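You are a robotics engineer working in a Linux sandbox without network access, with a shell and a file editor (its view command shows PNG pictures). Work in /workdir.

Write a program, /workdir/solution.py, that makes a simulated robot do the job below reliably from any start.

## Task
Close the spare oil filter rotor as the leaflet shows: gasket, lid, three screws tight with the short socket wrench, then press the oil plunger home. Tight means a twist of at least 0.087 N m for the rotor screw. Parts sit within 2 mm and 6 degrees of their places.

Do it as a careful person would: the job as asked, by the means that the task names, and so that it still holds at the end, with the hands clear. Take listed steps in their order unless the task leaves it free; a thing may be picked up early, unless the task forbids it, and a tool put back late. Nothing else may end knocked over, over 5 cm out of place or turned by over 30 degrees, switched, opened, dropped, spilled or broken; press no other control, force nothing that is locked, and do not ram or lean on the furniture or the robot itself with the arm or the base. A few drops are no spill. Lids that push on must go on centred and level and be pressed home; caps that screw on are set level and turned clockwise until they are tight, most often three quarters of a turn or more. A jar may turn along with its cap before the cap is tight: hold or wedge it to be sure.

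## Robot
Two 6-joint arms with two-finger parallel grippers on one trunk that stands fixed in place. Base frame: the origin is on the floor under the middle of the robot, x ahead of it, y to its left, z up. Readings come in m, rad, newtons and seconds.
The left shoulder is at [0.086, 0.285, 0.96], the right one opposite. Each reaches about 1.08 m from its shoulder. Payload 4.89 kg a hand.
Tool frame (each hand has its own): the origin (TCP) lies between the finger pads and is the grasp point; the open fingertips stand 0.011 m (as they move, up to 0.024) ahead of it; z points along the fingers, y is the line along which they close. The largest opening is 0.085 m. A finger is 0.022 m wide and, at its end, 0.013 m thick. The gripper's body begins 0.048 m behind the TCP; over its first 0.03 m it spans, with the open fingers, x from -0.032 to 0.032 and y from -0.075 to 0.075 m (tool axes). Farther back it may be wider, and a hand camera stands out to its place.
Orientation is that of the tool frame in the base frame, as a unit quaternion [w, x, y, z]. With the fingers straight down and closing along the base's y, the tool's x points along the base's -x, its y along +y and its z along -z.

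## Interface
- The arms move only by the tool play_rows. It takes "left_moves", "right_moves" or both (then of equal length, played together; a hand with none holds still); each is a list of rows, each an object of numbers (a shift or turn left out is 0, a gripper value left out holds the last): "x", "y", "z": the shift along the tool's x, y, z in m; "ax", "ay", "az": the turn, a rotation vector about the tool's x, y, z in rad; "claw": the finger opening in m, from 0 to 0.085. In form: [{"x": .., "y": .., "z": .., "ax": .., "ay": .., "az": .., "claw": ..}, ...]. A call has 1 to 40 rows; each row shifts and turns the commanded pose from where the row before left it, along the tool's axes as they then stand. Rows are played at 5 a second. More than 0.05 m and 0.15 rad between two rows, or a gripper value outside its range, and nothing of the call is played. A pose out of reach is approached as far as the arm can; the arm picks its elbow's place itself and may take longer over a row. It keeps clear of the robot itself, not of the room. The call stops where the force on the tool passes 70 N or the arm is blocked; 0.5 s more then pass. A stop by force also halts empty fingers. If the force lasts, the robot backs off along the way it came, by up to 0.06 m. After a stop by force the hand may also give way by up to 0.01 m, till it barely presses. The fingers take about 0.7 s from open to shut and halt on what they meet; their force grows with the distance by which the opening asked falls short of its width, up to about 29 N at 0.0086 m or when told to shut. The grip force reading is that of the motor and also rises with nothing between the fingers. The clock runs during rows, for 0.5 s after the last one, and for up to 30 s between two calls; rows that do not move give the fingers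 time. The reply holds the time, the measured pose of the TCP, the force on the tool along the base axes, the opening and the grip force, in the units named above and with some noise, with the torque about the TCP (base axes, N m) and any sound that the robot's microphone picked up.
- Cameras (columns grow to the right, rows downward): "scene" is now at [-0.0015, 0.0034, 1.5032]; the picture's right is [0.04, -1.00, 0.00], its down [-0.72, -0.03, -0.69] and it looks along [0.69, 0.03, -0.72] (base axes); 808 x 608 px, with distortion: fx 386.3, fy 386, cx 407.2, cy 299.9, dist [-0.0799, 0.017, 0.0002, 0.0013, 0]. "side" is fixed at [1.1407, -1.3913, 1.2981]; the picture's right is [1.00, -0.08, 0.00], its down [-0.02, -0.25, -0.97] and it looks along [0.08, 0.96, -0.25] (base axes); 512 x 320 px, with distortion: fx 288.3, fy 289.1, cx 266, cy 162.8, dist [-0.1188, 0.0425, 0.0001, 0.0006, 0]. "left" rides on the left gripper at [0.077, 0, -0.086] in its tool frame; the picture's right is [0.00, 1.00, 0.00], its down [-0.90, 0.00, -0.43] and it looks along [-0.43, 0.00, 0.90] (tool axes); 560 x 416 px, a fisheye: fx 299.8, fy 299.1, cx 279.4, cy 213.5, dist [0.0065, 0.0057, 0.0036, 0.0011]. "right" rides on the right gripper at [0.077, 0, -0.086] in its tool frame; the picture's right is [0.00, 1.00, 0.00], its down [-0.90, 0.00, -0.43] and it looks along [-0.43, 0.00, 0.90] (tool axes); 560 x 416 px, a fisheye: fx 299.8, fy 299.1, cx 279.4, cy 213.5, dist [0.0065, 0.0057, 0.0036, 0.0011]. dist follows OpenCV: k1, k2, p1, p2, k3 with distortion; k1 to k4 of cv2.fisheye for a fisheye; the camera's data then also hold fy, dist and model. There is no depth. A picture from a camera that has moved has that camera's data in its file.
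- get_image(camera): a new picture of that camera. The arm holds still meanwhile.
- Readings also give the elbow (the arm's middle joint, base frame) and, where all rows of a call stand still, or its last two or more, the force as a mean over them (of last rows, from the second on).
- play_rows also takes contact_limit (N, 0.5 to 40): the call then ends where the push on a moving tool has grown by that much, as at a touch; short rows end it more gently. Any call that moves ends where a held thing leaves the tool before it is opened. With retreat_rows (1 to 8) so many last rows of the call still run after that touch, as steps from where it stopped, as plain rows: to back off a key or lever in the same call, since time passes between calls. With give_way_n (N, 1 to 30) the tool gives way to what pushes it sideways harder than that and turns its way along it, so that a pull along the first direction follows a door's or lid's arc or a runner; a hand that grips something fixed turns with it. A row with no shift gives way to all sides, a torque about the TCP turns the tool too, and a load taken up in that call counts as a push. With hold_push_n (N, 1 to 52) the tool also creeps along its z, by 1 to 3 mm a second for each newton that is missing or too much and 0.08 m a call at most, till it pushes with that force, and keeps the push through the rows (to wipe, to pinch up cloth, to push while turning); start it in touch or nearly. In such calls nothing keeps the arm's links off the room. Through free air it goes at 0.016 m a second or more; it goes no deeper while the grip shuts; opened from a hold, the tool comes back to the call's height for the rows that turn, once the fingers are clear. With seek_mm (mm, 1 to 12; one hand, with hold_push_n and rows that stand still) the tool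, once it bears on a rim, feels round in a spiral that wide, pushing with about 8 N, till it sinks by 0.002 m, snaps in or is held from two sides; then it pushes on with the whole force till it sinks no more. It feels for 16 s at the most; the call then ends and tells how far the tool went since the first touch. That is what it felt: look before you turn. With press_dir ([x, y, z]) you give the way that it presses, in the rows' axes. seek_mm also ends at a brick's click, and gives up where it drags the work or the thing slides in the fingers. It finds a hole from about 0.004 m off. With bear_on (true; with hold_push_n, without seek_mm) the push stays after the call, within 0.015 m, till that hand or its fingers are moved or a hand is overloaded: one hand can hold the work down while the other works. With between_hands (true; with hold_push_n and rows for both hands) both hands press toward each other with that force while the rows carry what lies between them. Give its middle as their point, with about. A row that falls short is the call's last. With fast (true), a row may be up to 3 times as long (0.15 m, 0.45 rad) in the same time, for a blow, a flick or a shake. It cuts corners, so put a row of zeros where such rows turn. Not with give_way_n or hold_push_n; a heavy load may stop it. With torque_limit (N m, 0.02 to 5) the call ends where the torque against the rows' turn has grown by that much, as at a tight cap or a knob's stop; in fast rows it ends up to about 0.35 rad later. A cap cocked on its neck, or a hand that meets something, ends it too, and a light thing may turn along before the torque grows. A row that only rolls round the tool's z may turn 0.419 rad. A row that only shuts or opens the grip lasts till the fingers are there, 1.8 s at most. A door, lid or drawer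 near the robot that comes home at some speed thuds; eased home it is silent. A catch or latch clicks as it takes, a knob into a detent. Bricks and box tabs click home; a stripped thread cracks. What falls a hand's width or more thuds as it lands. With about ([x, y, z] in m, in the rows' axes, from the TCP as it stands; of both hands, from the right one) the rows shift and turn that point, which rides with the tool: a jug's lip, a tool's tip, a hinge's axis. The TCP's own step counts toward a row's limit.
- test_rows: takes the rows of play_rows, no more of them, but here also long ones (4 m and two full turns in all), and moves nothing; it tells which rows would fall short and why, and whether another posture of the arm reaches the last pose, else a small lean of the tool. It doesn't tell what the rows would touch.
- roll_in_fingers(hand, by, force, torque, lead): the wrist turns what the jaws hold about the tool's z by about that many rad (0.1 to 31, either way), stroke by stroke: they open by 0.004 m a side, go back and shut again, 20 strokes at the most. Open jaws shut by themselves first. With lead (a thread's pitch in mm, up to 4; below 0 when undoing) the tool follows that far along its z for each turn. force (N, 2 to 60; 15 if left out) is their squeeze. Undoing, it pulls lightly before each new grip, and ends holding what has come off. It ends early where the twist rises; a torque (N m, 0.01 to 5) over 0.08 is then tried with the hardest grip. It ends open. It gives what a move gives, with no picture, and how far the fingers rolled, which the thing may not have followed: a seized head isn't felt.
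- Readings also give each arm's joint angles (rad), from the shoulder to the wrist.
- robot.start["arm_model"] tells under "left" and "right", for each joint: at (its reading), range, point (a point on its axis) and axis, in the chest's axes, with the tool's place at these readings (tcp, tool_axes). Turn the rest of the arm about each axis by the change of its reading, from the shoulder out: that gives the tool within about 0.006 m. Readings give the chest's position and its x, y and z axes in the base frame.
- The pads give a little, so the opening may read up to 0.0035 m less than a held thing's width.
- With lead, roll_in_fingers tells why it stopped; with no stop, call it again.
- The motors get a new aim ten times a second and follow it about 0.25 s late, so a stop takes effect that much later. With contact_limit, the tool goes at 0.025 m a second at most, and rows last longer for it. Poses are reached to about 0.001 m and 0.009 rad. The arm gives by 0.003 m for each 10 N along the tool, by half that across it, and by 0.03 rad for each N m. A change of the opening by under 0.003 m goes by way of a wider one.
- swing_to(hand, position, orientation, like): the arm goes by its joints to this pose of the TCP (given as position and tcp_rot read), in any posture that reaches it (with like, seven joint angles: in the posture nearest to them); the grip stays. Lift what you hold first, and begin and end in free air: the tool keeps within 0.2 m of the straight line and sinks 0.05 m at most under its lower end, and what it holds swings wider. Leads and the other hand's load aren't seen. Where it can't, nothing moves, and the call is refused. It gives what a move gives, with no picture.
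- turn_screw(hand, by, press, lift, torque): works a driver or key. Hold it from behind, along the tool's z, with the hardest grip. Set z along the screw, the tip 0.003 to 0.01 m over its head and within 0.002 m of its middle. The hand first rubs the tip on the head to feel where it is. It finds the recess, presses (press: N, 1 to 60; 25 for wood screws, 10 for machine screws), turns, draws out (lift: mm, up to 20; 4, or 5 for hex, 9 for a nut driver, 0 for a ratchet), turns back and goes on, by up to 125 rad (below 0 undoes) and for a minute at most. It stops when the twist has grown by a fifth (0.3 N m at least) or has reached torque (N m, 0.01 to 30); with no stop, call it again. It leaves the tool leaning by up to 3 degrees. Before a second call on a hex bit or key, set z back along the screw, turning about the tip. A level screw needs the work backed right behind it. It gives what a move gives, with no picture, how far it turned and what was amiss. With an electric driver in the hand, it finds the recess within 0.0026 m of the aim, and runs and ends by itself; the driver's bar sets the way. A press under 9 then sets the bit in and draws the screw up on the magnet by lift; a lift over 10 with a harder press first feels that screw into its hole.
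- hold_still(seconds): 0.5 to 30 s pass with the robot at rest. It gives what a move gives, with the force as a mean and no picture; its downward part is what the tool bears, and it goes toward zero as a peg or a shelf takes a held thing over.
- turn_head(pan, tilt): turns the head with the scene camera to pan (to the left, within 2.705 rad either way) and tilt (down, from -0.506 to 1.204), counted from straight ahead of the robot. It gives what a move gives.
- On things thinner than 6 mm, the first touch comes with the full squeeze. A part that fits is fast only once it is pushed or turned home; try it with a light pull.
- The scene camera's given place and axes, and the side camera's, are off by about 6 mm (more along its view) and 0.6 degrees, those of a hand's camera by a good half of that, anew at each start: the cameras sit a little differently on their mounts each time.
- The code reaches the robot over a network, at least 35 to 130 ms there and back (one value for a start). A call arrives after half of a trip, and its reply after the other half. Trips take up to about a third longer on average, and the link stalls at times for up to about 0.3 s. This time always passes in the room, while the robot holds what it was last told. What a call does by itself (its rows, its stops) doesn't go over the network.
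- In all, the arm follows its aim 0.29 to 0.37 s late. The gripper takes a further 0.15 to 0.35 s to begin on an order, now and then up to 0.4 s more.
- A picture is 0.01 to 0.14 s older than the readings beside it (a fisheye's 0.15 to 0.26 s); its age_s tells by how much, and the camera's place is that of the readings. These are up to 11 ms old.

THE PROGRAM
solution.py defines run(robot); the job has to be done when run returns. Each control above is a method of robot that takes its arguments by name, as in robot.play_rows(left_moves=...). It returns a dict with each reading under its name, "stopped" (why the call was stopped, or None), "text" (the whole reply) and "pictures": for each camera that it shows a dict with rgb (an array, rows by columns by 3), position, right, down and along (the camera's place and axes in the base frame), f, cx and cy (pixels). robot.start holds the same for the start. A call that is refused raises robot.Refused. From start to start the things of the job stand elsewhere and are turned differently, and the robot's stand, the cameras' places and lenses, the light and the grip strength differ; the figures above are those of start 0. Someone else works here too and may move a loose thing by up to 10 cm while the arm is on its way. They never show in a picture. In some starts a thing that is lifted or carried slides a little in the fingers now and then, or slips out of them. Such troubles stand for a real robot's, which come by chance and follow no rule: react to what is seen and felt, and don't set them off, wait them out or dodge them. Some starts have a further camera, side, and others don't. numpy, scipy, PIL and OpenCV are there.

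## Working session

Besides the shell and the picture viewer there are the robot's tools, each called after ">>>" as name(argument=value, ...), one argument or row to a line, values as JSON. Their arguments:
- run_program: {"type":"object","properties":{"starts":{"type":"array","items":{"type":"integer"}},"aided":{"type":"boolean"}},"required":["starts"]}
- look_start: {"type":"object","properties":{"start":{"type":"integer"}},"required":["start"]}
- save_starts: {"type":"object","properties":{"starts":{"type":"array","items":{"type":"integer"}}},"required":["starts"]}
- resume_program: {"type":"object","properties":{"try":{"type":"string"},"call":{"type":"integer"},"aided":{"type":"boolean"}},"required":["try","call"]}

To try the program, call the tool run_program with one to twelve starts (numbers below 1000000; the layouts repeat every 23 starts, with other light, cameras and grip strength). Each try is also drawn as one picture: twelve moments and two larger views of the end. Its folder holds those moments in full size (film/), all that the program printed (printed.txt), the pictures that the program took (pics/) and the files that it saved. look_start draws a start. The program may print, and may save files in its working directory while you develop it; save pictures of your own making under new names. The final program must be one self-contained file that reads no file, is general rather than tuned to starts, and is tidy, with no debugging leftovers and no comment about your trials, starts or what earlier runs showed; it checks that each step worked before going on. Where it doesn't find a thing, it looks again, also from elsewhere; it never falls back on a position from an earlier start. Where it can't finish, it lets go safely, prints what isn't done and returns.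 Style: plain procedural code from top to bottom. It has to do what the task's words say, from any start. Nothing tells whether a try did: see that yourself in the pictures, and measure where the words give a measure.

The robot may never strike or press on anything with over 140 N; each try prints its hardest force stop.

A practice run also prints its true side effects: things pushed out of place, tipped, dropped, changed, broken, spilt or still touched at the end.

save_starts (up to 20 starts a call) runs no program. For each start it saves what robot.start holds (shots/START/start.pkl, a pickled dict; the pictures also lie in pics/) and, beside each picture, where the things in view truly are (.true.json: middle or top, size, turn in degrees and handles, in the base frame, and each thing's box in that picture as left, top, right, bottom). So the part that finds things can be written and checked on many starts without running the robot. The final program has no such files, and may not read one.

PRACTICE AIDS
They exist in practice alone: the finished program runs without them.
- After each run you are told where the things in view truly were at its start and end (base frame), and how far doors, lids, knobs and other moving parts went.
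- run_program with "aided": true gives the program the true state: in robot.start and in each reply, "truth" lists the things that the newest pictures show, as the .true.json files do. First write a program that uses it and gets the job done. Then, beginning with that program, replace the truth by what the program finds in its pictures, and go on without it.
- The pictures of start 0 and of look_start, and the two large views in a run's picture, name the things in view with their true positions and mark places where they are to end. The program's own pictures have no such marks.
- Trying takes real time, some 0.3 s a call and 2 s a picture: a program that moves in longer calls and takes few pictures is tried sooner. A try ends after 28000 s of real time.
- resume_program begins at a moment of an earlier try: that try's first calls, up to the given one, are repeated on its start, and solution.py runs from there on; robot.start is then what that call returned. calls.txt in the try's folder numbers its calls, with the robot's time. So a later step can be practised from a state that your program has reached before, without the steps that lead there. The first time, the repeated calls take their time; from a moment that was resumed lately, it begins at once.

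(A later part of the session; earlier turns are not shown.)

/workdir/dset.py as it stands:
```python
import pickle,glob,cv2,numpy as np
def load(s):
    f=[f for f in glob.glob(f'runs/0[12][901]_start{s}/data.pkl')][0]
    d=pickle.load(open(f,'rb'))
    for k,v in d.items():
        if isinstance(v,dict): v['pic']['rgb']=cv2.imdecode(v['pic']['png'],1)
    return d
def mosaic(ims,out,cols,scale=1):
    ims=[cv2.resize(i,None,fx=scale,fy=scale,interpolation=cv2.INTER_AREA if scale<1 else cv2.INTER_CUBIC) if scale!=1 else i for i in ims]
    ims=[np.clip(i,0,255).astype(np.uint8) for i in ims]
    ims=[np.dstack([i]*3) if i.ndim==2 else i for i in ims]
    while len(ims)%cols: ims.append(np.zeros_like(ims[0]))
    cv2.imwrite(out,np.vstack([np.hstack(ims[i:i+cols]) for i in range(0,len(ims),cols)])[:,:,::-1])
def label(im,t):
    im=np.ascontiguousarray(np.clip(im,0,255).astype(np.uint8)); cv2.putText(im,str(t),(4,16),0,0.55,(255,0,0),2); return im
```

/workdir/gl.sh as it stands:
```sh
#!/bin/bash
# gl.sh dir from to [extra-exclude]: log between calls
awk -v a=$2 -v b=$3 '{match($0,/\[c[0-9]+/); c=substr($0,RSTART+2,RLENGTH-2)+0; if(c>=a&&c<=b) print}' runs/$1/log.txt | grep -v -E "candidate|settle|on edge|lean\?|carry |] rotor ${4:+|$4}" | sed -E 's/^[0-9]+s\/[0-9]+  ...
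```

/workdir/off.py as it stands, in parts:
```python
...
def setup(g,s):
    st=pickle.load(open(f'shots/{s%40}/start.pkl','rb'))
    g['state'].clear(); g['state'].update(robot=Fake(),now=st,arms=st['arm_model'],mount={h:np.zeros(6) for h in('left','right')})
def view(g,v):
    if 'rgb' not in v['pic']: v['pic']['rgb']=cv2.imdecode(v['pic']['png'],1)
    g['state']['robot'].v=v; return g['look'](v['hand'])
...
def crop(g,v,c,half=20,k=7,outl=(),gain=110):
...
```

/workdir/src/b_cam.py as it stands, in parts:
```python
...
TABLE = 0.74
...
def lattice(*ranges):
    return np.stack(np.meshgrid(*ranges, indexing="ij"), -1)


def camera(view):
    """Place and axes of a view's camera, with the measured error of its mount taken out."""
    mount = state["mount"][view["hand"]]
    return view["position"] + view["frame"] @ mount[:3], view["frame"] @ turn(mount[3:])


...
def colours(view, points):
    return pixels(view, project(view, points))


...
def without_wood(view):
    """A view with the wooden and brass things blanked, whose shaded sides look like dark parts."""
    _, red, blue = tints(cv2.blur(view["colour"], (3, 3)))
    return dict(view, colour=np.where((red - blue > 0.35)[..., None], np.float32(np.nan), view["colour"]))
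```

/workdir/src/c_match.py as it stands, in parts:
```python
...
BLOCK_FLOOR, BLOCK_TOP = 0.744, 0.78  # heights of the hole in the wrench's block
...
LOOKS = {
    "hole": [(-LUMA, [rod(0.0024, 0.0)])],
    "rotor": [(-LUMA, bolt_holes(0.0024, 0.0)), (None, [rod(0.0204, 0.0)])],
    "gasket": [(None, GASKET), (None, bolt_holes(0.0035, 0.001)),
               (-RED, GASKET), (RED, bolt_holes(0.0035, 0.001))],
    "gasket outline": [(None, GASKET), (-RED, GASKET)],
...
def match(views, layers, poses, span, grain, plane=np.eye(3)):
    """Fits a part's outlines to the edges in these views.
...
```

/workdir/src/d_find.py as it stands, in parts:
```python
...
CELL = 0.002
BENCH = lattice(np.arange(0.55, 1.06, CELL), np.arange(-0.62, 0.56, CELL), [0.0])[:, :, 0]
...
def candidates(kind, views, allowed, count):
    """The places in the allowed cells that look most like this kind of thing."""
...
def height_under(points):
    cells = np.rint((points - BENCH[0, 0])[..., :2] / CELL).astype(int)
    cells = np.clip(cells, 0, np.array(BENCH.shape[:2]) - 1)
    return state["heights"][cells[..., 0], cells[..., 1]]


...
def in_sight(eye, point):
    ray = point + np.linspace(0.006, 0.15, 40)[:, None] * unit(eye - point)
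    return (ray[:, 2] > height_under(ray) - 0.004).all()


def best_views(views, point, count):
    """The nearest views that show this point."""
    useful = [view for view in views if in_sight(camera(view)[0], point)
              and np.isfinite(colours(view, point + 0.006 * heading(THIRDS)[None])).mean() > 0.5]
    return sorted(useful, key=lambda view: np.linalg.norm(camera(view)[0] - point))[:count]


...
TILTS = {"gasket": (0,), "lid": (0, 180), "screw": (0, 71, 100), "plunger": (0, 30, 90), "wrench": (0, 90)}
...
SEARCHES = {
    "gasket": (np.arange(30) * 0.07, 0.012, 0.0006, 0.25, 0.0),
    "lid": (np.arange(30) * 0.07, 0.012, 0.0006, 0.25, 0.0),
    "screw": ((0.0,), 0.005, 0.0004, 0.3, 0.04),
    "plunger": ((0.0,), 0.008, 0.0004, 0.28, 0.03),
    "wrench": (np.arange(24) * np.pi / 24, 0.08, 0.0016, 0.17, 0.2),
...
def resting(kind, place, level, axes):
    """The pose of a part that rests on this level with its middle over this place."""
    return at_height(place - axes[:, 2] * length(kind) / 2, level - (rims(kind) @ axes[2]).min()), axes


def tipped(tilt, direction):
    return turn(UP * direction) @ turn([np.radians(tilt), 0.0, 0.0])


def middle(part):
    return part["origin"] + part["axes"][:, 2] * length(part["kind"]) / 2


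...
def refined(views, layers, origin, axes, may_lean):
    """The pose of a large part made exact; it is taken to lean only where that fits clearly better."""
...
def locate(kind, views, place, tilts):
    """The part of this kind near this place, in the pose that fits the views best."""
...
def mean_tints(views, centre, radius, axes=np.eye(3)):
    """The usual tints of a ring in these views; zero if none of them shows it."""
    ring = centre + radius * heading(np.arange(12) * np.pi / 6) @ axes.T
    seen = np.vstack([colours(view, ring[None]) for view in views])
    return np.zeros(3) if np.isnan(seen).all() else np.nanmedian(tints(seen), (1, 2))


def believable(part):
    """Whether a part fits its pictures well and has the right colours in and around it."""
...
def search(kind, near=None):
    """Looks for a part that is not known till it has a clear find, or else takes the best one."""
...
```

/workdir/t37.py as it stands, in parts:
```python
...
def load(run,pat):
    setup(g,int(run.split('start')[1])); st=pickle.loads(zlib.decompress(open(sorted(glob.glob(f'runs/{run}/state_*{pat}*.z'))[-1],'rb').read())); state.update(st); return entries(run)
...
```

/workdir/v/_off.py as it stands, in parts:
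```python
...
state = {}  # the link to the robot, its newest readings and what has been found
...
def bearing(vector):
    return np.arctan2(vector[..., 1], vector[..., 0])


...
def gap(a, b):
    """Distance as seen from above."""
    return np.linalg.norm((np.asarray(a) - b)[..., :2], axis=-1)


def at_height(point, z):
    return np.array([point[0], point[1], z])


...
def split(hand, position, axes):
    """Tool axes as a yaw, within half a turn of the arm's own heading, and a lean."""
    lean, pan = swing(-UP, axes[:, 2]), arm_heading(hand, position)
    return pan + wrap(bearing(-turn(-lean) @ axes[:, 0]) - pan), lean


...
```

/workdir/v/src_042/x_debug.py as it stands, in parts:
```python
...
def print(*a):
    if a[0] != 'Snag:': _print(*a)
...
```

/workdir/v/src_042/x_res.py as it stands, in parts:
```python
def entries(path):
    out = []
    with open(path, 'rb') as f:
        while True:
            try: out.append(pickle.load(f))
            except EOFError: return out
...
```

```bash
cd /workdir; ./gl.sh 043_start209 446 462 "" | head -12; grep -E "\] rotor" runs/043_start209/log.txt | head -1; grep "candidate screw" runs/043_start209/log.txt | awk -F'[][]' '$2 ~ /^c4[0-9] /' | sort -k8 -n -r | cut -c1-110 | head -6; grep -h "\] rotor" runs/04[23]*/log.txt | cut -d' ' -f5- | awk '!s[$1]++' | cut -c1-140
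```

```text
[c446 p104] in hole? [-0.47,-0.35] 0.4 0.41
[c446 p104] check screw set [-0.1,0.8,0.15] tilt 0 yaw 44.0 -15.0 [0.721,0.046,0.8]
[c446 p104] screw done
[c446 p104] plan screw left fit room 5.2 tool [0.88,-0.0,0.48] [0.48,-0.0,-0.88]
[c450 p105] still_there screw [0.05,-0.29] 0.53
[c450 p105] check screw before [-0.06,0.36,0.15] tilt 0 yaw -147.0 0.0 [0.764,-0.13,0.748]
[c455 p105] shut screw 0.3 [-0.23,-0.46,0.08]
73s/164 [c49 p21] rotor [0.7351,0.0694,0.792] 0.0019 [('g', 0.37), ('l', 0.49), ('w', 0.34), ('p', 0.71), ('s', 0.56), ('s', 0.56), ('s', 0.37)]
73s/163 [c49 p21] candidate screw [0.8402,0.0196,0.74] 1.0 0.562 True
73s/163 [c49 p21] candidate screw [0.6719,0.1481,0.74] 1.0 0.5589 True
73s/164 [c49 p21] candidate screw [0.6919,0.0257,0.74] 1.0 0.4111 False
73s/164 [c49 p21] candidate screw [0.7977,-0.5238,0.74] 1.0 0.3657 True
73s/164 [c49 p21] candidate screw [0.6817,-0.4548,0.74] 1.0 0.3254 True
73s/163 [c49 p21] candidate screw [0.7642,-0.1307,0.74] 1.0 0.2824 False
[0.7345,-0.0295,0.792] 0.0425 [('g', 0.42), ('l', 0.54), ('w', 0.38), ('p', 0.7), ('s', 0.62), ('s', 0.61), ('s', 0.61)]
[0.7852,0.0189,0.792] 0.0328 [('g', 0.4), ('l', 0.58), ('w', 0.37), ('p', 0.67), ('s', 0.64), ('s', 0.61), ('s', 0.58)]
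[0.7341,0.1205,0.792] -0.002 [('g', 0.44), ('l', 0.57), ('w', 0.3), ('p', 0.6), ('s', 0.56), ('s', 0.53), ('s', 0.48)]
[0.7361,0.0705,0.792] -0.0818 [('g', 0.37), ('l', 0.53), ('w', 0.36), ('p', 0.54), ('s', 0.63), ('s', 0.61), ('s', 0.6)]
[0.7843,0.0698,0.792] -0.0351 [('g', 0.35), ('l', 0.56), ('w', 0.33), ('p', 0.64), ('s', 0.63), ('s', 0.55), ('s', 0.55)]
[0.7858,0.0701,0.792] -0.0702 [('g', 0.42), ('l', 0.68), ('w', 0.3), ('p', 0.56), ('s', 0.65), ('s', 0.6), ('s', 0.55)]
[0.7346,0.069,0.792] -0.0266 [('g', 0.42), ('l', 0.6), ('w', 0.35), ('s', 0.65), ('s', 0.63), ('s', 0.54)]
[0.735,-0.0794,0.792] -0.0821 [('g', 0.46), ('l', 0.51), ('w', 0.35), ('p', 0.67), ('s', 0.67), ('s', 0.55), ('s', 0.53)]
[0.7857,0.1195,0.792] -0.0305 [('g', 0.39), ('l', 0.68), ('w', 0.38), ('p', 0.75), ('s', 0.59), ('s', 0.58), ('s', 0.49)]
[0.7343,-0.0295,0.792] -0.0836 [('g', 0.35), ('l', 0.5), ('w', 0.37), ('p', 0.49), ('s', 0.66), ('s', 0.59), ('s', 0.57)]
[0.7841,0.0195,0.792] 0.044 [('g', 0.47), ('l', 0.57), ('w', 0.32), ('p', 0.5), ('s', 0.65), ('s', 0.58)]
[0.7357,0.07,0.792] -0.0737 [('g', 0.41), ('l', 0.56), ('w', 0.32), ('p', 0.38), ('s', 0.66), ('s', 0.62), ('s', 0.54)]
[0.7858,0.1205,0.792] 0.0587 [('g', 0.37), ('l', 0.67), ('w', 0.34), ('p', 0.66), ('s', 0.66), ('s', 0.59), ('s', 0.56)]
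[0.7357,-0.0294,0.792] 0.0771 [('g', 0.31), ('l', 0.49), ('w', 0.35), ('p', 0.44), ('s', 0.65), ('s', 0.58), ('s', 0.56)]
[0.7855,0.0194,0.792] -0.0184 [('g', 0.41), ('l', 0.54), ('w', 0.33), ('p', 0.48), ('s', 0.64), ('s', 0.58), ('s', 0.53)]
[0.7344,0.0707,0.792] -0.0659 [('g', 0.34), ('l', 0.45), ('w', 0.36), ('p', 0.45), ('s', 0.6), ('s', 0.6), ('s', 0.5)]
[0.7348,-0.0307,0.792] 0.0069 [('g', 0.4), ('l', 0.51), ('w', 0.33), ('p', 0.73), ('s', 0.69), ('s', 0.57), ('s', 0.54)]
[0.7348,0.0209,0.792] 0.0382 [('g', 0.4), ('l', 0.59), ('w', 0.33), ('p', 0.57), ('s', 0.58), ('s', 0.54), ('s', 0.49)]
[0.7357,-0.0805,0.792] -0.2732 [('g', 0.38), ('l', 0.37), ('w', 0.3), ('p', 0.51), ('s', 0.65), ('s', 0.58), ('s', 0.56)]
[0.7339,0.0696,0.792] -0.0255 [('g', 0.37), ('l', 0.61), ('w', 0.37), ('p', 0.67), ('s', 0.66), ('s', 0.5)]
[0.7859,0.07,0.792] 0.1164 [('g', 0.38), ('l', 0.66), ('w', 0.39), ('p', 0.48), ('s', 0.64), ('s', 0.58), ('s', 0.53)]
[0.7351,0.0694,0.792] 0.0019 [('g', 0.37), ('l', 0.49), ('w', 0.34), ('p', 0.71), ('s', 0.56), ('s', 0.56), ('s', 0.37)]
[0.7341,-0.0294,0.792] -0.0008 [('g', 0.42), ('l', 0.62), ('w', 0.39), ('p', 0.56), ('s', 0.61), ('s', 0.57), ('s', 0.55)]
[0.7355,0.0694,0.792] -0.0629 [('g', 0.37), ('l', 0.69), ('w', 0.38), ('p', 0.67), ('s', 0.71), ('s', 0.68), ('s', 0.52)]
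```

```bash
cd /workdir; cat off.py | head -60; cat > t58.py <<'E'
from t37 import *
E=load('043_start209','0444'[:0]+'fit_screws'); ims=[]
c=np.array([0.767,-0.129,0.745])
for i in (104,105,106,107):
    v=view(g,E[i]); ims.append(cv2.resize(crop(g,v,c,60,4,[]),(400,400)))
E=load('043_start206','fit_screws'); im2=[]
c=np.array([0.665,0.092,0.745])
idx=[i for i in range(99,140) if np.isfinite(colours(view(g,E[i]),c[None,None])).all() and in_sight(camera(view(g,E[i]))[0],c)]
idx=sorted(idx,key=lambda i:np.linalg.norm(camera(view(g,E[i]))[0]-c))[:4]; print(idx,[np.linalg.norm(camera(view(g,E[i]))[0]-c) for i in idx])
for i in idx:
    v=view(g,E[i]); im2.append(cv2.resize(crop(g,v,c,60,4,[]),(400,400)))
while len(im2)<4: im2.append(np.zeros_like(ims[0]))
cv2.imwrite('v/lost.png',np.vstack([np.hstack(ims),np.hstack(im2)])[...,::-1])
E
python3 t58.py
```

```text
import sys,pickle,time,warnings,numpy as np,cv2,glob
import dset
from dset import mosaic,label
from scipy.spatial.transform import Rotation
def build(*parts):
    g={}
    src=''.join(open(f'src/{p}.py').read() for p in parts)
    open('v/_off.py','w').write(src)
    exec(compile(src,'v/_off.py','exec'),g); return g
class Fake:
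    def get_image(self,camera):
        v=self.v; p,R=v['pose']; q=Rotation.from_matrix(R).as_quat(); h=v['hand']
        return {'pictures':{h:v['pic']},h+'_position':p,h+'_tcp_rot':[q[3],*q[:3]],h+'_gripper_width':v['opening']}
def setup(g,s):
    st=pickle.load(open(f'shots/{s%40}/start.pkl','rb'))
    g['state'].clear(); g['state'].update(robot=Fake(),now=st,arms=st['arm_model'],mount={h:np.zeros(6) for h in('left','right')})
def view(g,v):
    if 'rgb' not in v['pic']: v['pic']['rgb']=cv2.imdecode(v['pic']['png'],1)
    g['state']['robot'].v=v; return g['look'](v['hand'])
def truth(d,name,keys=None):
    out=[]
    for k,v in d.items():
        if isinstance(v,dict) and (keys is None or k.startswith(keys)):
            for t in v['truth']:
                if t['name']==name and not any(np.linalg.norm(np.array(t['centre'])-u['centre'])<0.003 for u in out): out.append(t)
    return out
def crop(g,v,c,half=20,k=7,outl=(),gain=110):
    uv=g['project'](v,np.array(c)); M=np.array([[-k,0,k*(half+uv[0])],[0,-k,k*(half+uv[1])]])
    im=cv2.warpAffine(np.nan_to_num(v['colour']),M,(2*half*k,2*half*k),flags=cv2.INTER_CUBIC)
    im=np.clip(np.clip(im,0,9)**0.8*gain*1.3,0,255).astype(np.uint8)
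    for layers,o,A,col in outl:
        for _,shape in layers:
            for pts,ink in shape:
                q=g['project'](v,o+pts@A.T)@M[:,:2].T+M[:,2]
                cv2.polylines(im,[cv2.convexHull(np.rint(q*16).astype(np.int32))],True,col,1,cv2.LINE_AA,4)
    return im
def entries(run):
    out=[]
    with open(f'runs/{run}/pics.pkl','rb') as f:
        while True:
            try: out.append(pickle.load(f))
            except EOFError: return out
def load_state(g,run,name='state_study_bench.pkl'):
    setup(g,int(run.split('start')[1])); g['state'].update(pickle.load(open(f'runs/{run}/{name}','rb'))); g['note']=lambda *a,**k:None
ALL=('a_core','b_cam','c_match','d_find','e_plan','f_steps','g_wrench')
[137, 136, 135, 102] [np.float64(0.20961224851577728), np.float64(0.2837490536215769), np.float64(0.28431546994660223), np.float64(0.2865329231554515)]
```

View /workdir/v/lost.png

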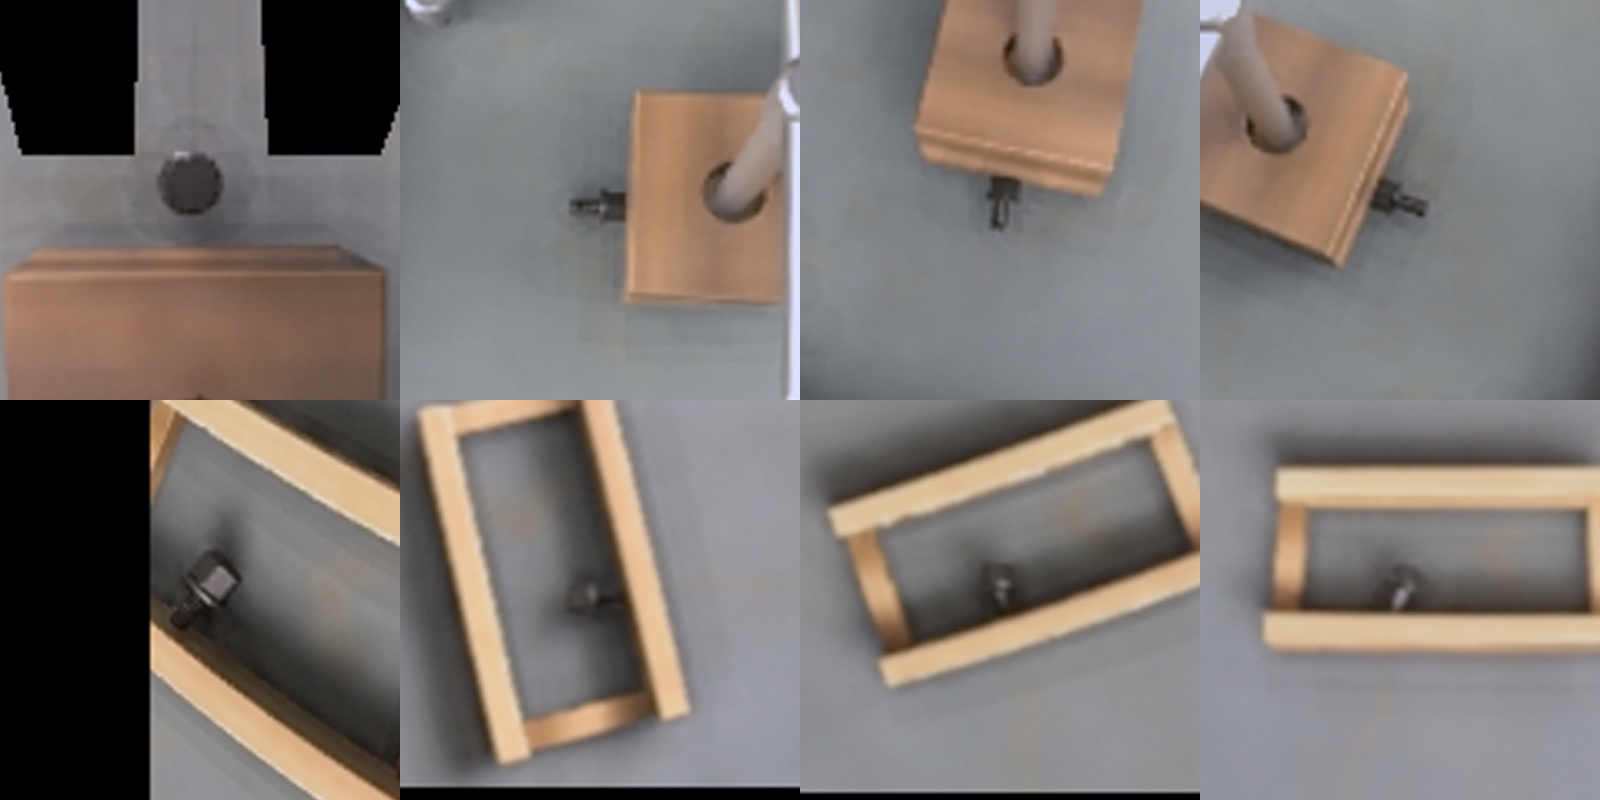

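```bash
cd /workdir; cat > t59.py <<'E'
from t37 import *
def loadat(run,call):
    setup(g,int(run.split('start')[1])); f=[f for f in sorted(glob.glob(f'runs/{run}/state_*.z')) if int(f.split('state_')[1][:4])<=call][-1]
    state.update(pickle.loads(zlib.decompress(open(f,'rb').read()))); return entries(run)
if __name__=='__main__':
  ims=[]
  for run,call,idx,c in (('043_start209',520,(105,106,107),(0.767,-0.129,0.745)),('043_start206',520,(134,135,136),(0.665,0.092,0.745))):
    E=loadat(run,call); c=np.array(c); V=[view(g,E[i]) for i in idx]
    print(run,'ground',height_under(c),[ (p['kind'],np.round(middle(p),3)) for p in state['parts'] if not p.get('fitted')])
    allowed=(state['heights']<TABLE+0.01)&(gap(BENCH,c)<0.14)
    for name,VV in (('plain',V),('nowood',[without_wood(v) for v in V])):
        for al in (allowed,gap(BENCH,c)<0.14):
            C=candidates('screw',VV,al,30); d=gap(C,c); print(name,len(C),'nearest',d.argmin(),round(d.min()*1e3,1))
    W=[without_wood(v) for v in V]; print(len(best_views(W,at_height(c,0.755),4)))
    p=locate('screw',W,c,TILTS['screw']); print(np.round(middle(p),4),p['axes'][:,2].round(2),p['fit'],believable(p),p.get('inside'),mean_tints(W,middle(p),0.011))
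    i,j=np.rint((c-BENCH[0,0])[:2]/CELL).astype(int); h=state['heights'][i-30:i+30,j-30:j+30]
    hm=cv2.resize(np.uint8(np.clip((h-TABLE)/0.045,0,1)*200+40*(h>TABLE)),(480,480),interpolation=cv2.INTER_NEAREST)
    z=0.78 if '209' in run else 0.752
    P=BENCH[i,j]+lattice(np.arange(-0.061,0.059,0.00025),np.arange(-0.061,0.059,0.00025),[z])[:,:,0]
    im=np.uint8(np.clip(np.nan_to_num(colours(V[1],P))**0.8*120,0,255)).copy()
    cs,_=cv2.findContours(np.uint8(hm>60),cv2.RETR_LIST,cv2.CHAIN_APPROX_NONE); cv2.drawContours(im,cs,-1,(0,255,255),1)
    ims.append(np.hstack([im,np.dstack([hm]*3)]))
  cv2.imwrite('v/lost2.png',np.vstack(ims)[...,::-1])
E
python3 t59.py
```

```text
043_start209 ground 0.74 [('wrench', array([ 0.801, -0.13 ,  0.807])), ('plunger', array([ 0.717, -0.073,  0.751]))]
plain 30 nearest 0 3.2
plain 30 nearest 2 3.2
nowood 30 nearest 0 3.2
nowood 30 nearest 0 3.2
3
[ 0.767  -0.1297  0.7449] [ 0.95 -0.    0.33] 0.36909194946289064 True [-1.2051709   0.09345436 -0.0496285 ] [-0.21537858 -0.02050367  0.01265278]
043_start206 ground 0.752 [('wrench', array([ 0.801, -0.28 ,  0.807])), ('plunger', array([ 0.647, -0.359,  0.751]))]
plain 30 nearest 4 41.0
plain 30 nearest 3 4.1
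nowood 30 nearest 13 38.0
nowood 30 nearest 3 4.1
1
[0.6695 0.0894 0.7478] [0. 0. 1.] 0.2979609966278076 False [-0.9041664   0.08192143 -0.0084959 ] [-0.5491219   0.00850597 -0.00370097]/workdir/t59.py:4: DeprecationWarning: Pickle, copy, and deepcopy support will be removed from itertools in Python 3.14.
  state.update(pickle.loads(zlib.decompress(open(f,'rb').read()))); return entries(run)
```

View /workdir/v/lost2.png

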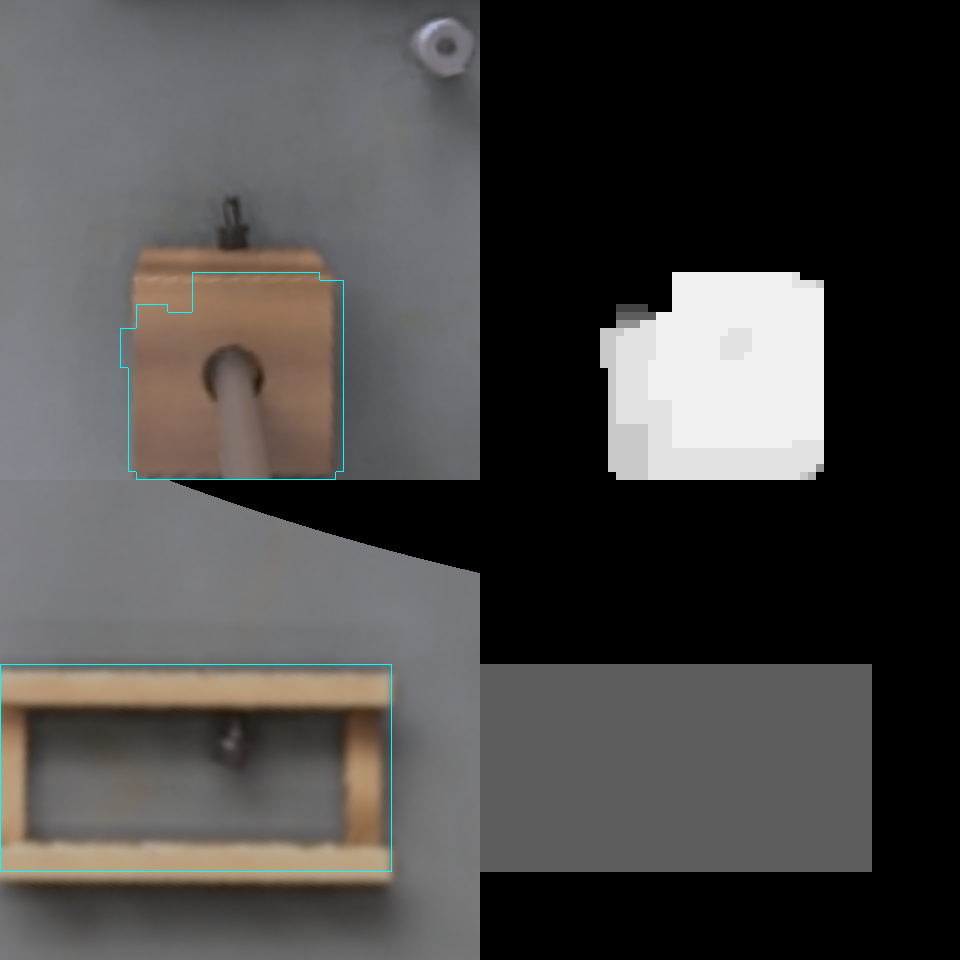

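```bash
cd /workdir; cat > t60.py <<'E'
import glob,re,collections,numpy as np
res=collections.defaultdict(list)
for f in sorted(glob.glob('runs/0[234]*/log.txt')):
    L=open(f).read().split('\n'); plans=[]; last=None
    for l in L:
        m=re.search(r'\[c(\d+) p\d+\] plan screw (\w+) (fit|set aside|pass on) room ([-\d.]+) tool \[(.*?)\] \[(.*?)\]',l)
        if m:
            c=int(m.group(1))
            if c!=last: plans=[]
            last=c; plans.append((m.group(3),float(m.group(4)),float(m.group(6).split(',')[2])))
        m=re.search(r'\] shut screw ([-\d.]+)',l)
        if m and plans:
            if len(plans)<=3:
                best=max(plans,key=lambda p:min(p[1],12)-12*np.arccos(min(1,-p[2]))-11*(p[0]=='set aside'))
                if best[0]=='fit': res[round(best[2],2)].append((float(m.group(1)),f.split('/')[1]))
            plans=[]
for k,v in sorted(res.items()): print(k,len(v),'bad',[x for x in v if not 7<x[0]<9.9])
E
python3 t60.py; grep -l "holes are not in line" runs/*/log.txt | tr '\n' ' '; grep -h "candidate wrench" runs/043_start206/log.txt | cut -c1-100; grep -h "candidate wrench" runs/04[23]*/log.txt | awk '{print $8}' | sort -n | head -8 | tr '\n' ' '
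```

```text
-1.0 163 bad [(4.3, '036_start41'), (4.6, '036_start90'), (4.3, '037_start48'), (4.3, '037_start50'), (4.3, '037_start50'), (4.4, '037_start53'), (0.1, '042_start105'), (4.1, '042_start105'), (4.5, '042_start105'), (4.5, '042_start105'), (4.3, '043_start206'), (0.0, '043_start206'), (0.1, '043_start206'), (10.1, '043_start210')]
-0.97 22 bad [(0.0, '035_start86'), (4.4, '037_start53')]
-0.88 12 bad [(0.1, '037_start43'), (0.0, '037_start95'), (0.0, '043_start205'), (4.5, '043_start205'), (0.3, '043_start209')]
runs/030_start47/log.txt runs/030_start62/log.txt runs/035_start84/log.txt runs/037_start44/log.txt 78s/148 [c49 p21] candidate wrench [0.8016,-0.2804,0.744] 1.0 0.1188 False
95s/169 [c58 p24] candidate wrench [0.9404,-0.079,0.744] 1.0 0.0653 False
111s/190 [c67 p27] candidate wrench [0.694,-0.2409,0.744] 1.0 0.0803 False
198s/326 [c121 p48] candidate wrench [0.8014,-0.2804,0.744] 1.0 0.3022 True
0.0653 0.0803 0.1188 0.2967 0.3022 0.3023 0.3181 0.319 
```

```bash
cd /workdir; cat > t61.py <<'E'
import warnings; warnings.simplefilter('ignore')
from t59 import *
for run in ['043_start206']+['042_start%d'%s for s in range(100,112)]+['043_start%d'%s for s in (200,201,202,203,204,205,207,208,209,210,211)]:
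    E=loadat(run,125 if run.endswith('206') else 55); V=[view(g,E[i]) for i in (18,19,20)]; c=state['block'][0]; blk=state.pop('block'); state['heights'][:]=TABLE
    spins,span,grain,least,_=SEARCHES['wrench']
    poses=[resting('wrench',c+[0.004,0.003,0],BLOCK_FLOOR,tipped(0,w)) for w in spins]
    o,a,f=match(V,LOOKS['wrench'],poses,span,grain); o2,a2,f2=refined(V,LOOKS['wrench'],o,a,0)
    print(run,round(f,3),round(f2,3),np.round((o2-c)*1e3,1),round(np.degrees(bearing(a2[:,0])),1),flush=True)
E
python3 t61.py
```

```text
043_start206 0.12 0.296 [0.1 0.1 0. ] 89.5
042_start100 0.191 0.381 [-0. -0.  0.] 89.0
042_start101 0.204 0.365 [-0.  0.  0.] 89.5
042_start102 0.158 0.297 [0. 0. 0.] 90.5
042_start103 0.191 0.357 [-0.  0.  0.] 89.5
042_start104 0.162 0.333 [ 0.1 -0.   0. ] 90.0
042_start105 0.17 0.302 [0. 0. 0.] 88.3
042_start106 0.191 0.348 [-0.  0.  0.] 89.5
042_start107 0.176 0.354 [-0.1 -0.   0. ] 90.0
042_start108 0.2 0.379 [0. 0. 0.] 89.5
042_start109 0.192 0.368 [-0.  0.  0.] 89.5
042_start110 0.165 0.319 [ 0. -0.  0.] 90.0
042_start111 0.167 0.318 [ 0. -0.  0.] 90.5
043_start200 0.199 0.339 [0. 0. 0.] 90.0
043_start201 0.17 0.35 [-0.1  0.   0. ] 88.3
043_start202 0.178 0.33 [-0. -0.  0.] 88.8
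043_start203 0.194 0.362 [-0.  0.  0.] 89.5
043_start204 0.17 0.329 [-0.1 -0.   0. ] 88.3
043_start205 0.165 0.334 [0. 0. 0.] 90.0
043_start207 0.204 0.369 [0. 0. 0.] 89.5
043_start208 0.207 0.387 [0. 0. 0.] 89.5
043_start209 0.165 0.34 [0.2 0.  0. ] 90.0
043_start210 0.198 0.389 [-0.1 -0.1  0. ] 88.8
043_start211 0.207 0.378 [0. 0. 0.] 89.5
```

```bash
cd /workdir; cat > t62.py <<'E'
import glob,re,numpy as np,collections
out=collections.defaultdict(list)
for f in sorted(glob.glob('runs/03[5-9]*/log.txt')+glob.glob('runs/04*/log.txt')):
    s=open(f).read(); m=re.search(r'\] rotor \[(.*?)\]',s)
    if not m: continue
    r=np.array(eval(m.group(1)))
    for m in re.finditer(r'candidate (screw|plunger) \[(.*?)\] \S+ (\S+) True',s):
        p=np.array(eval(m.group(2))); d=np.linalg.norm((p-r)[:2])
        if d>0.325: out[(m.group(1),tuple(np.round((p-r)[:2],2).tolist()))].append(float(m.group(3)))
for k,v in sorted(out.items(),key=lambda kv:np.hypot(*kv[0][1])): print(k,round(np.hypot(*k[1]),2),len(v),round(max(v),2),end='; ')
E
python3 t62.py
```

```text
('screw', (-0.0, -0.33)) 0.33 2 0.65; ('screw', (-0.01, -0.33)) 0.33 1 0.69; ('screw', (-0.09, -0.32)) 0.33 2 0.62; ('screw', (0.02, -0.35)) 0.35 1 0.72; ('plunger', (-0.08, -0.35)) 0.36 2 0.73; ('screw', (0.1, 0.36)) 0.37 1 0.32; ('screw', (0.15, -0.37)) 0.4 1 0.45; ('screw', (0.18, 0.36)) 0.4 1 0.3; ('screw', (0.15, -0.38)) 0.41 8 0.46; ('screw', (0.14, -0.39)) 0.41 1 0.3; ('screw', (0.16, -0.39)) 0.42 1 0.4; ('screw', (0.23, 0.36)) 0.43 1 0.32; ('screw', (0.2, 0.4)) 0.45 1 0.32; ('screw', (0.25, 0.38)) 0.45 1 0.34; ('screw', (0.26, 0.38)) 0.46 1 0.35; ('screw', (0.26, 0.39)) 0.47 1 0.31; ('screw', (0.31, 0.36)) 0.48 5 0.42; ('screw', (0.32, 0.36)) 0.48 2 0.4; ('screw', (0.32, 0.41)) 0.52 1 0.32; ('screw', (0.28, -0.44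)) 0.52 1 0.31; ('screw', (-0.04, -0.52)) 0.52 10 0.41; ('screw', (0.31, 0.42)) 0.52 1 0.32; ('screw', (-0.05, -0.52)) 0.52 7 0.34; ('plunger', (0.05, -0.52)) 0.52 1 0.3; ('screw', (0.07, -0.52)) 0.52 4 0.48; ('screw', (-0.04, -0.53)) 0.53 6 0.35; ('screw', (-0.05, -0.53)) 0.53 1 0.33; ('screw', (0.07, -0.53)) 0.53 2 0.49; ('screw', (0.07, -0.58)) 0.58 1 0.3; ('plunger', (0.05, -0.59)) 0.59 1 0.28; ('screw', (0.06, -0.59)) 0.59 5 0.38; ('screw', (0.07, -0.6)) 0.6 1 0.31; ('screw', (0.06, -0.64)) 0.64 1 0.33; ('screw', (-0.04, -0.65)) 0.65 6 0.42; ('screw', (-0.05, -0.65)) 0.65 5 0.4; ('screw', (0.07, -0.65)) 0.65 1 0.39; ('screw', (0.07, -0.66)) 0.66 1 0.4; 
```

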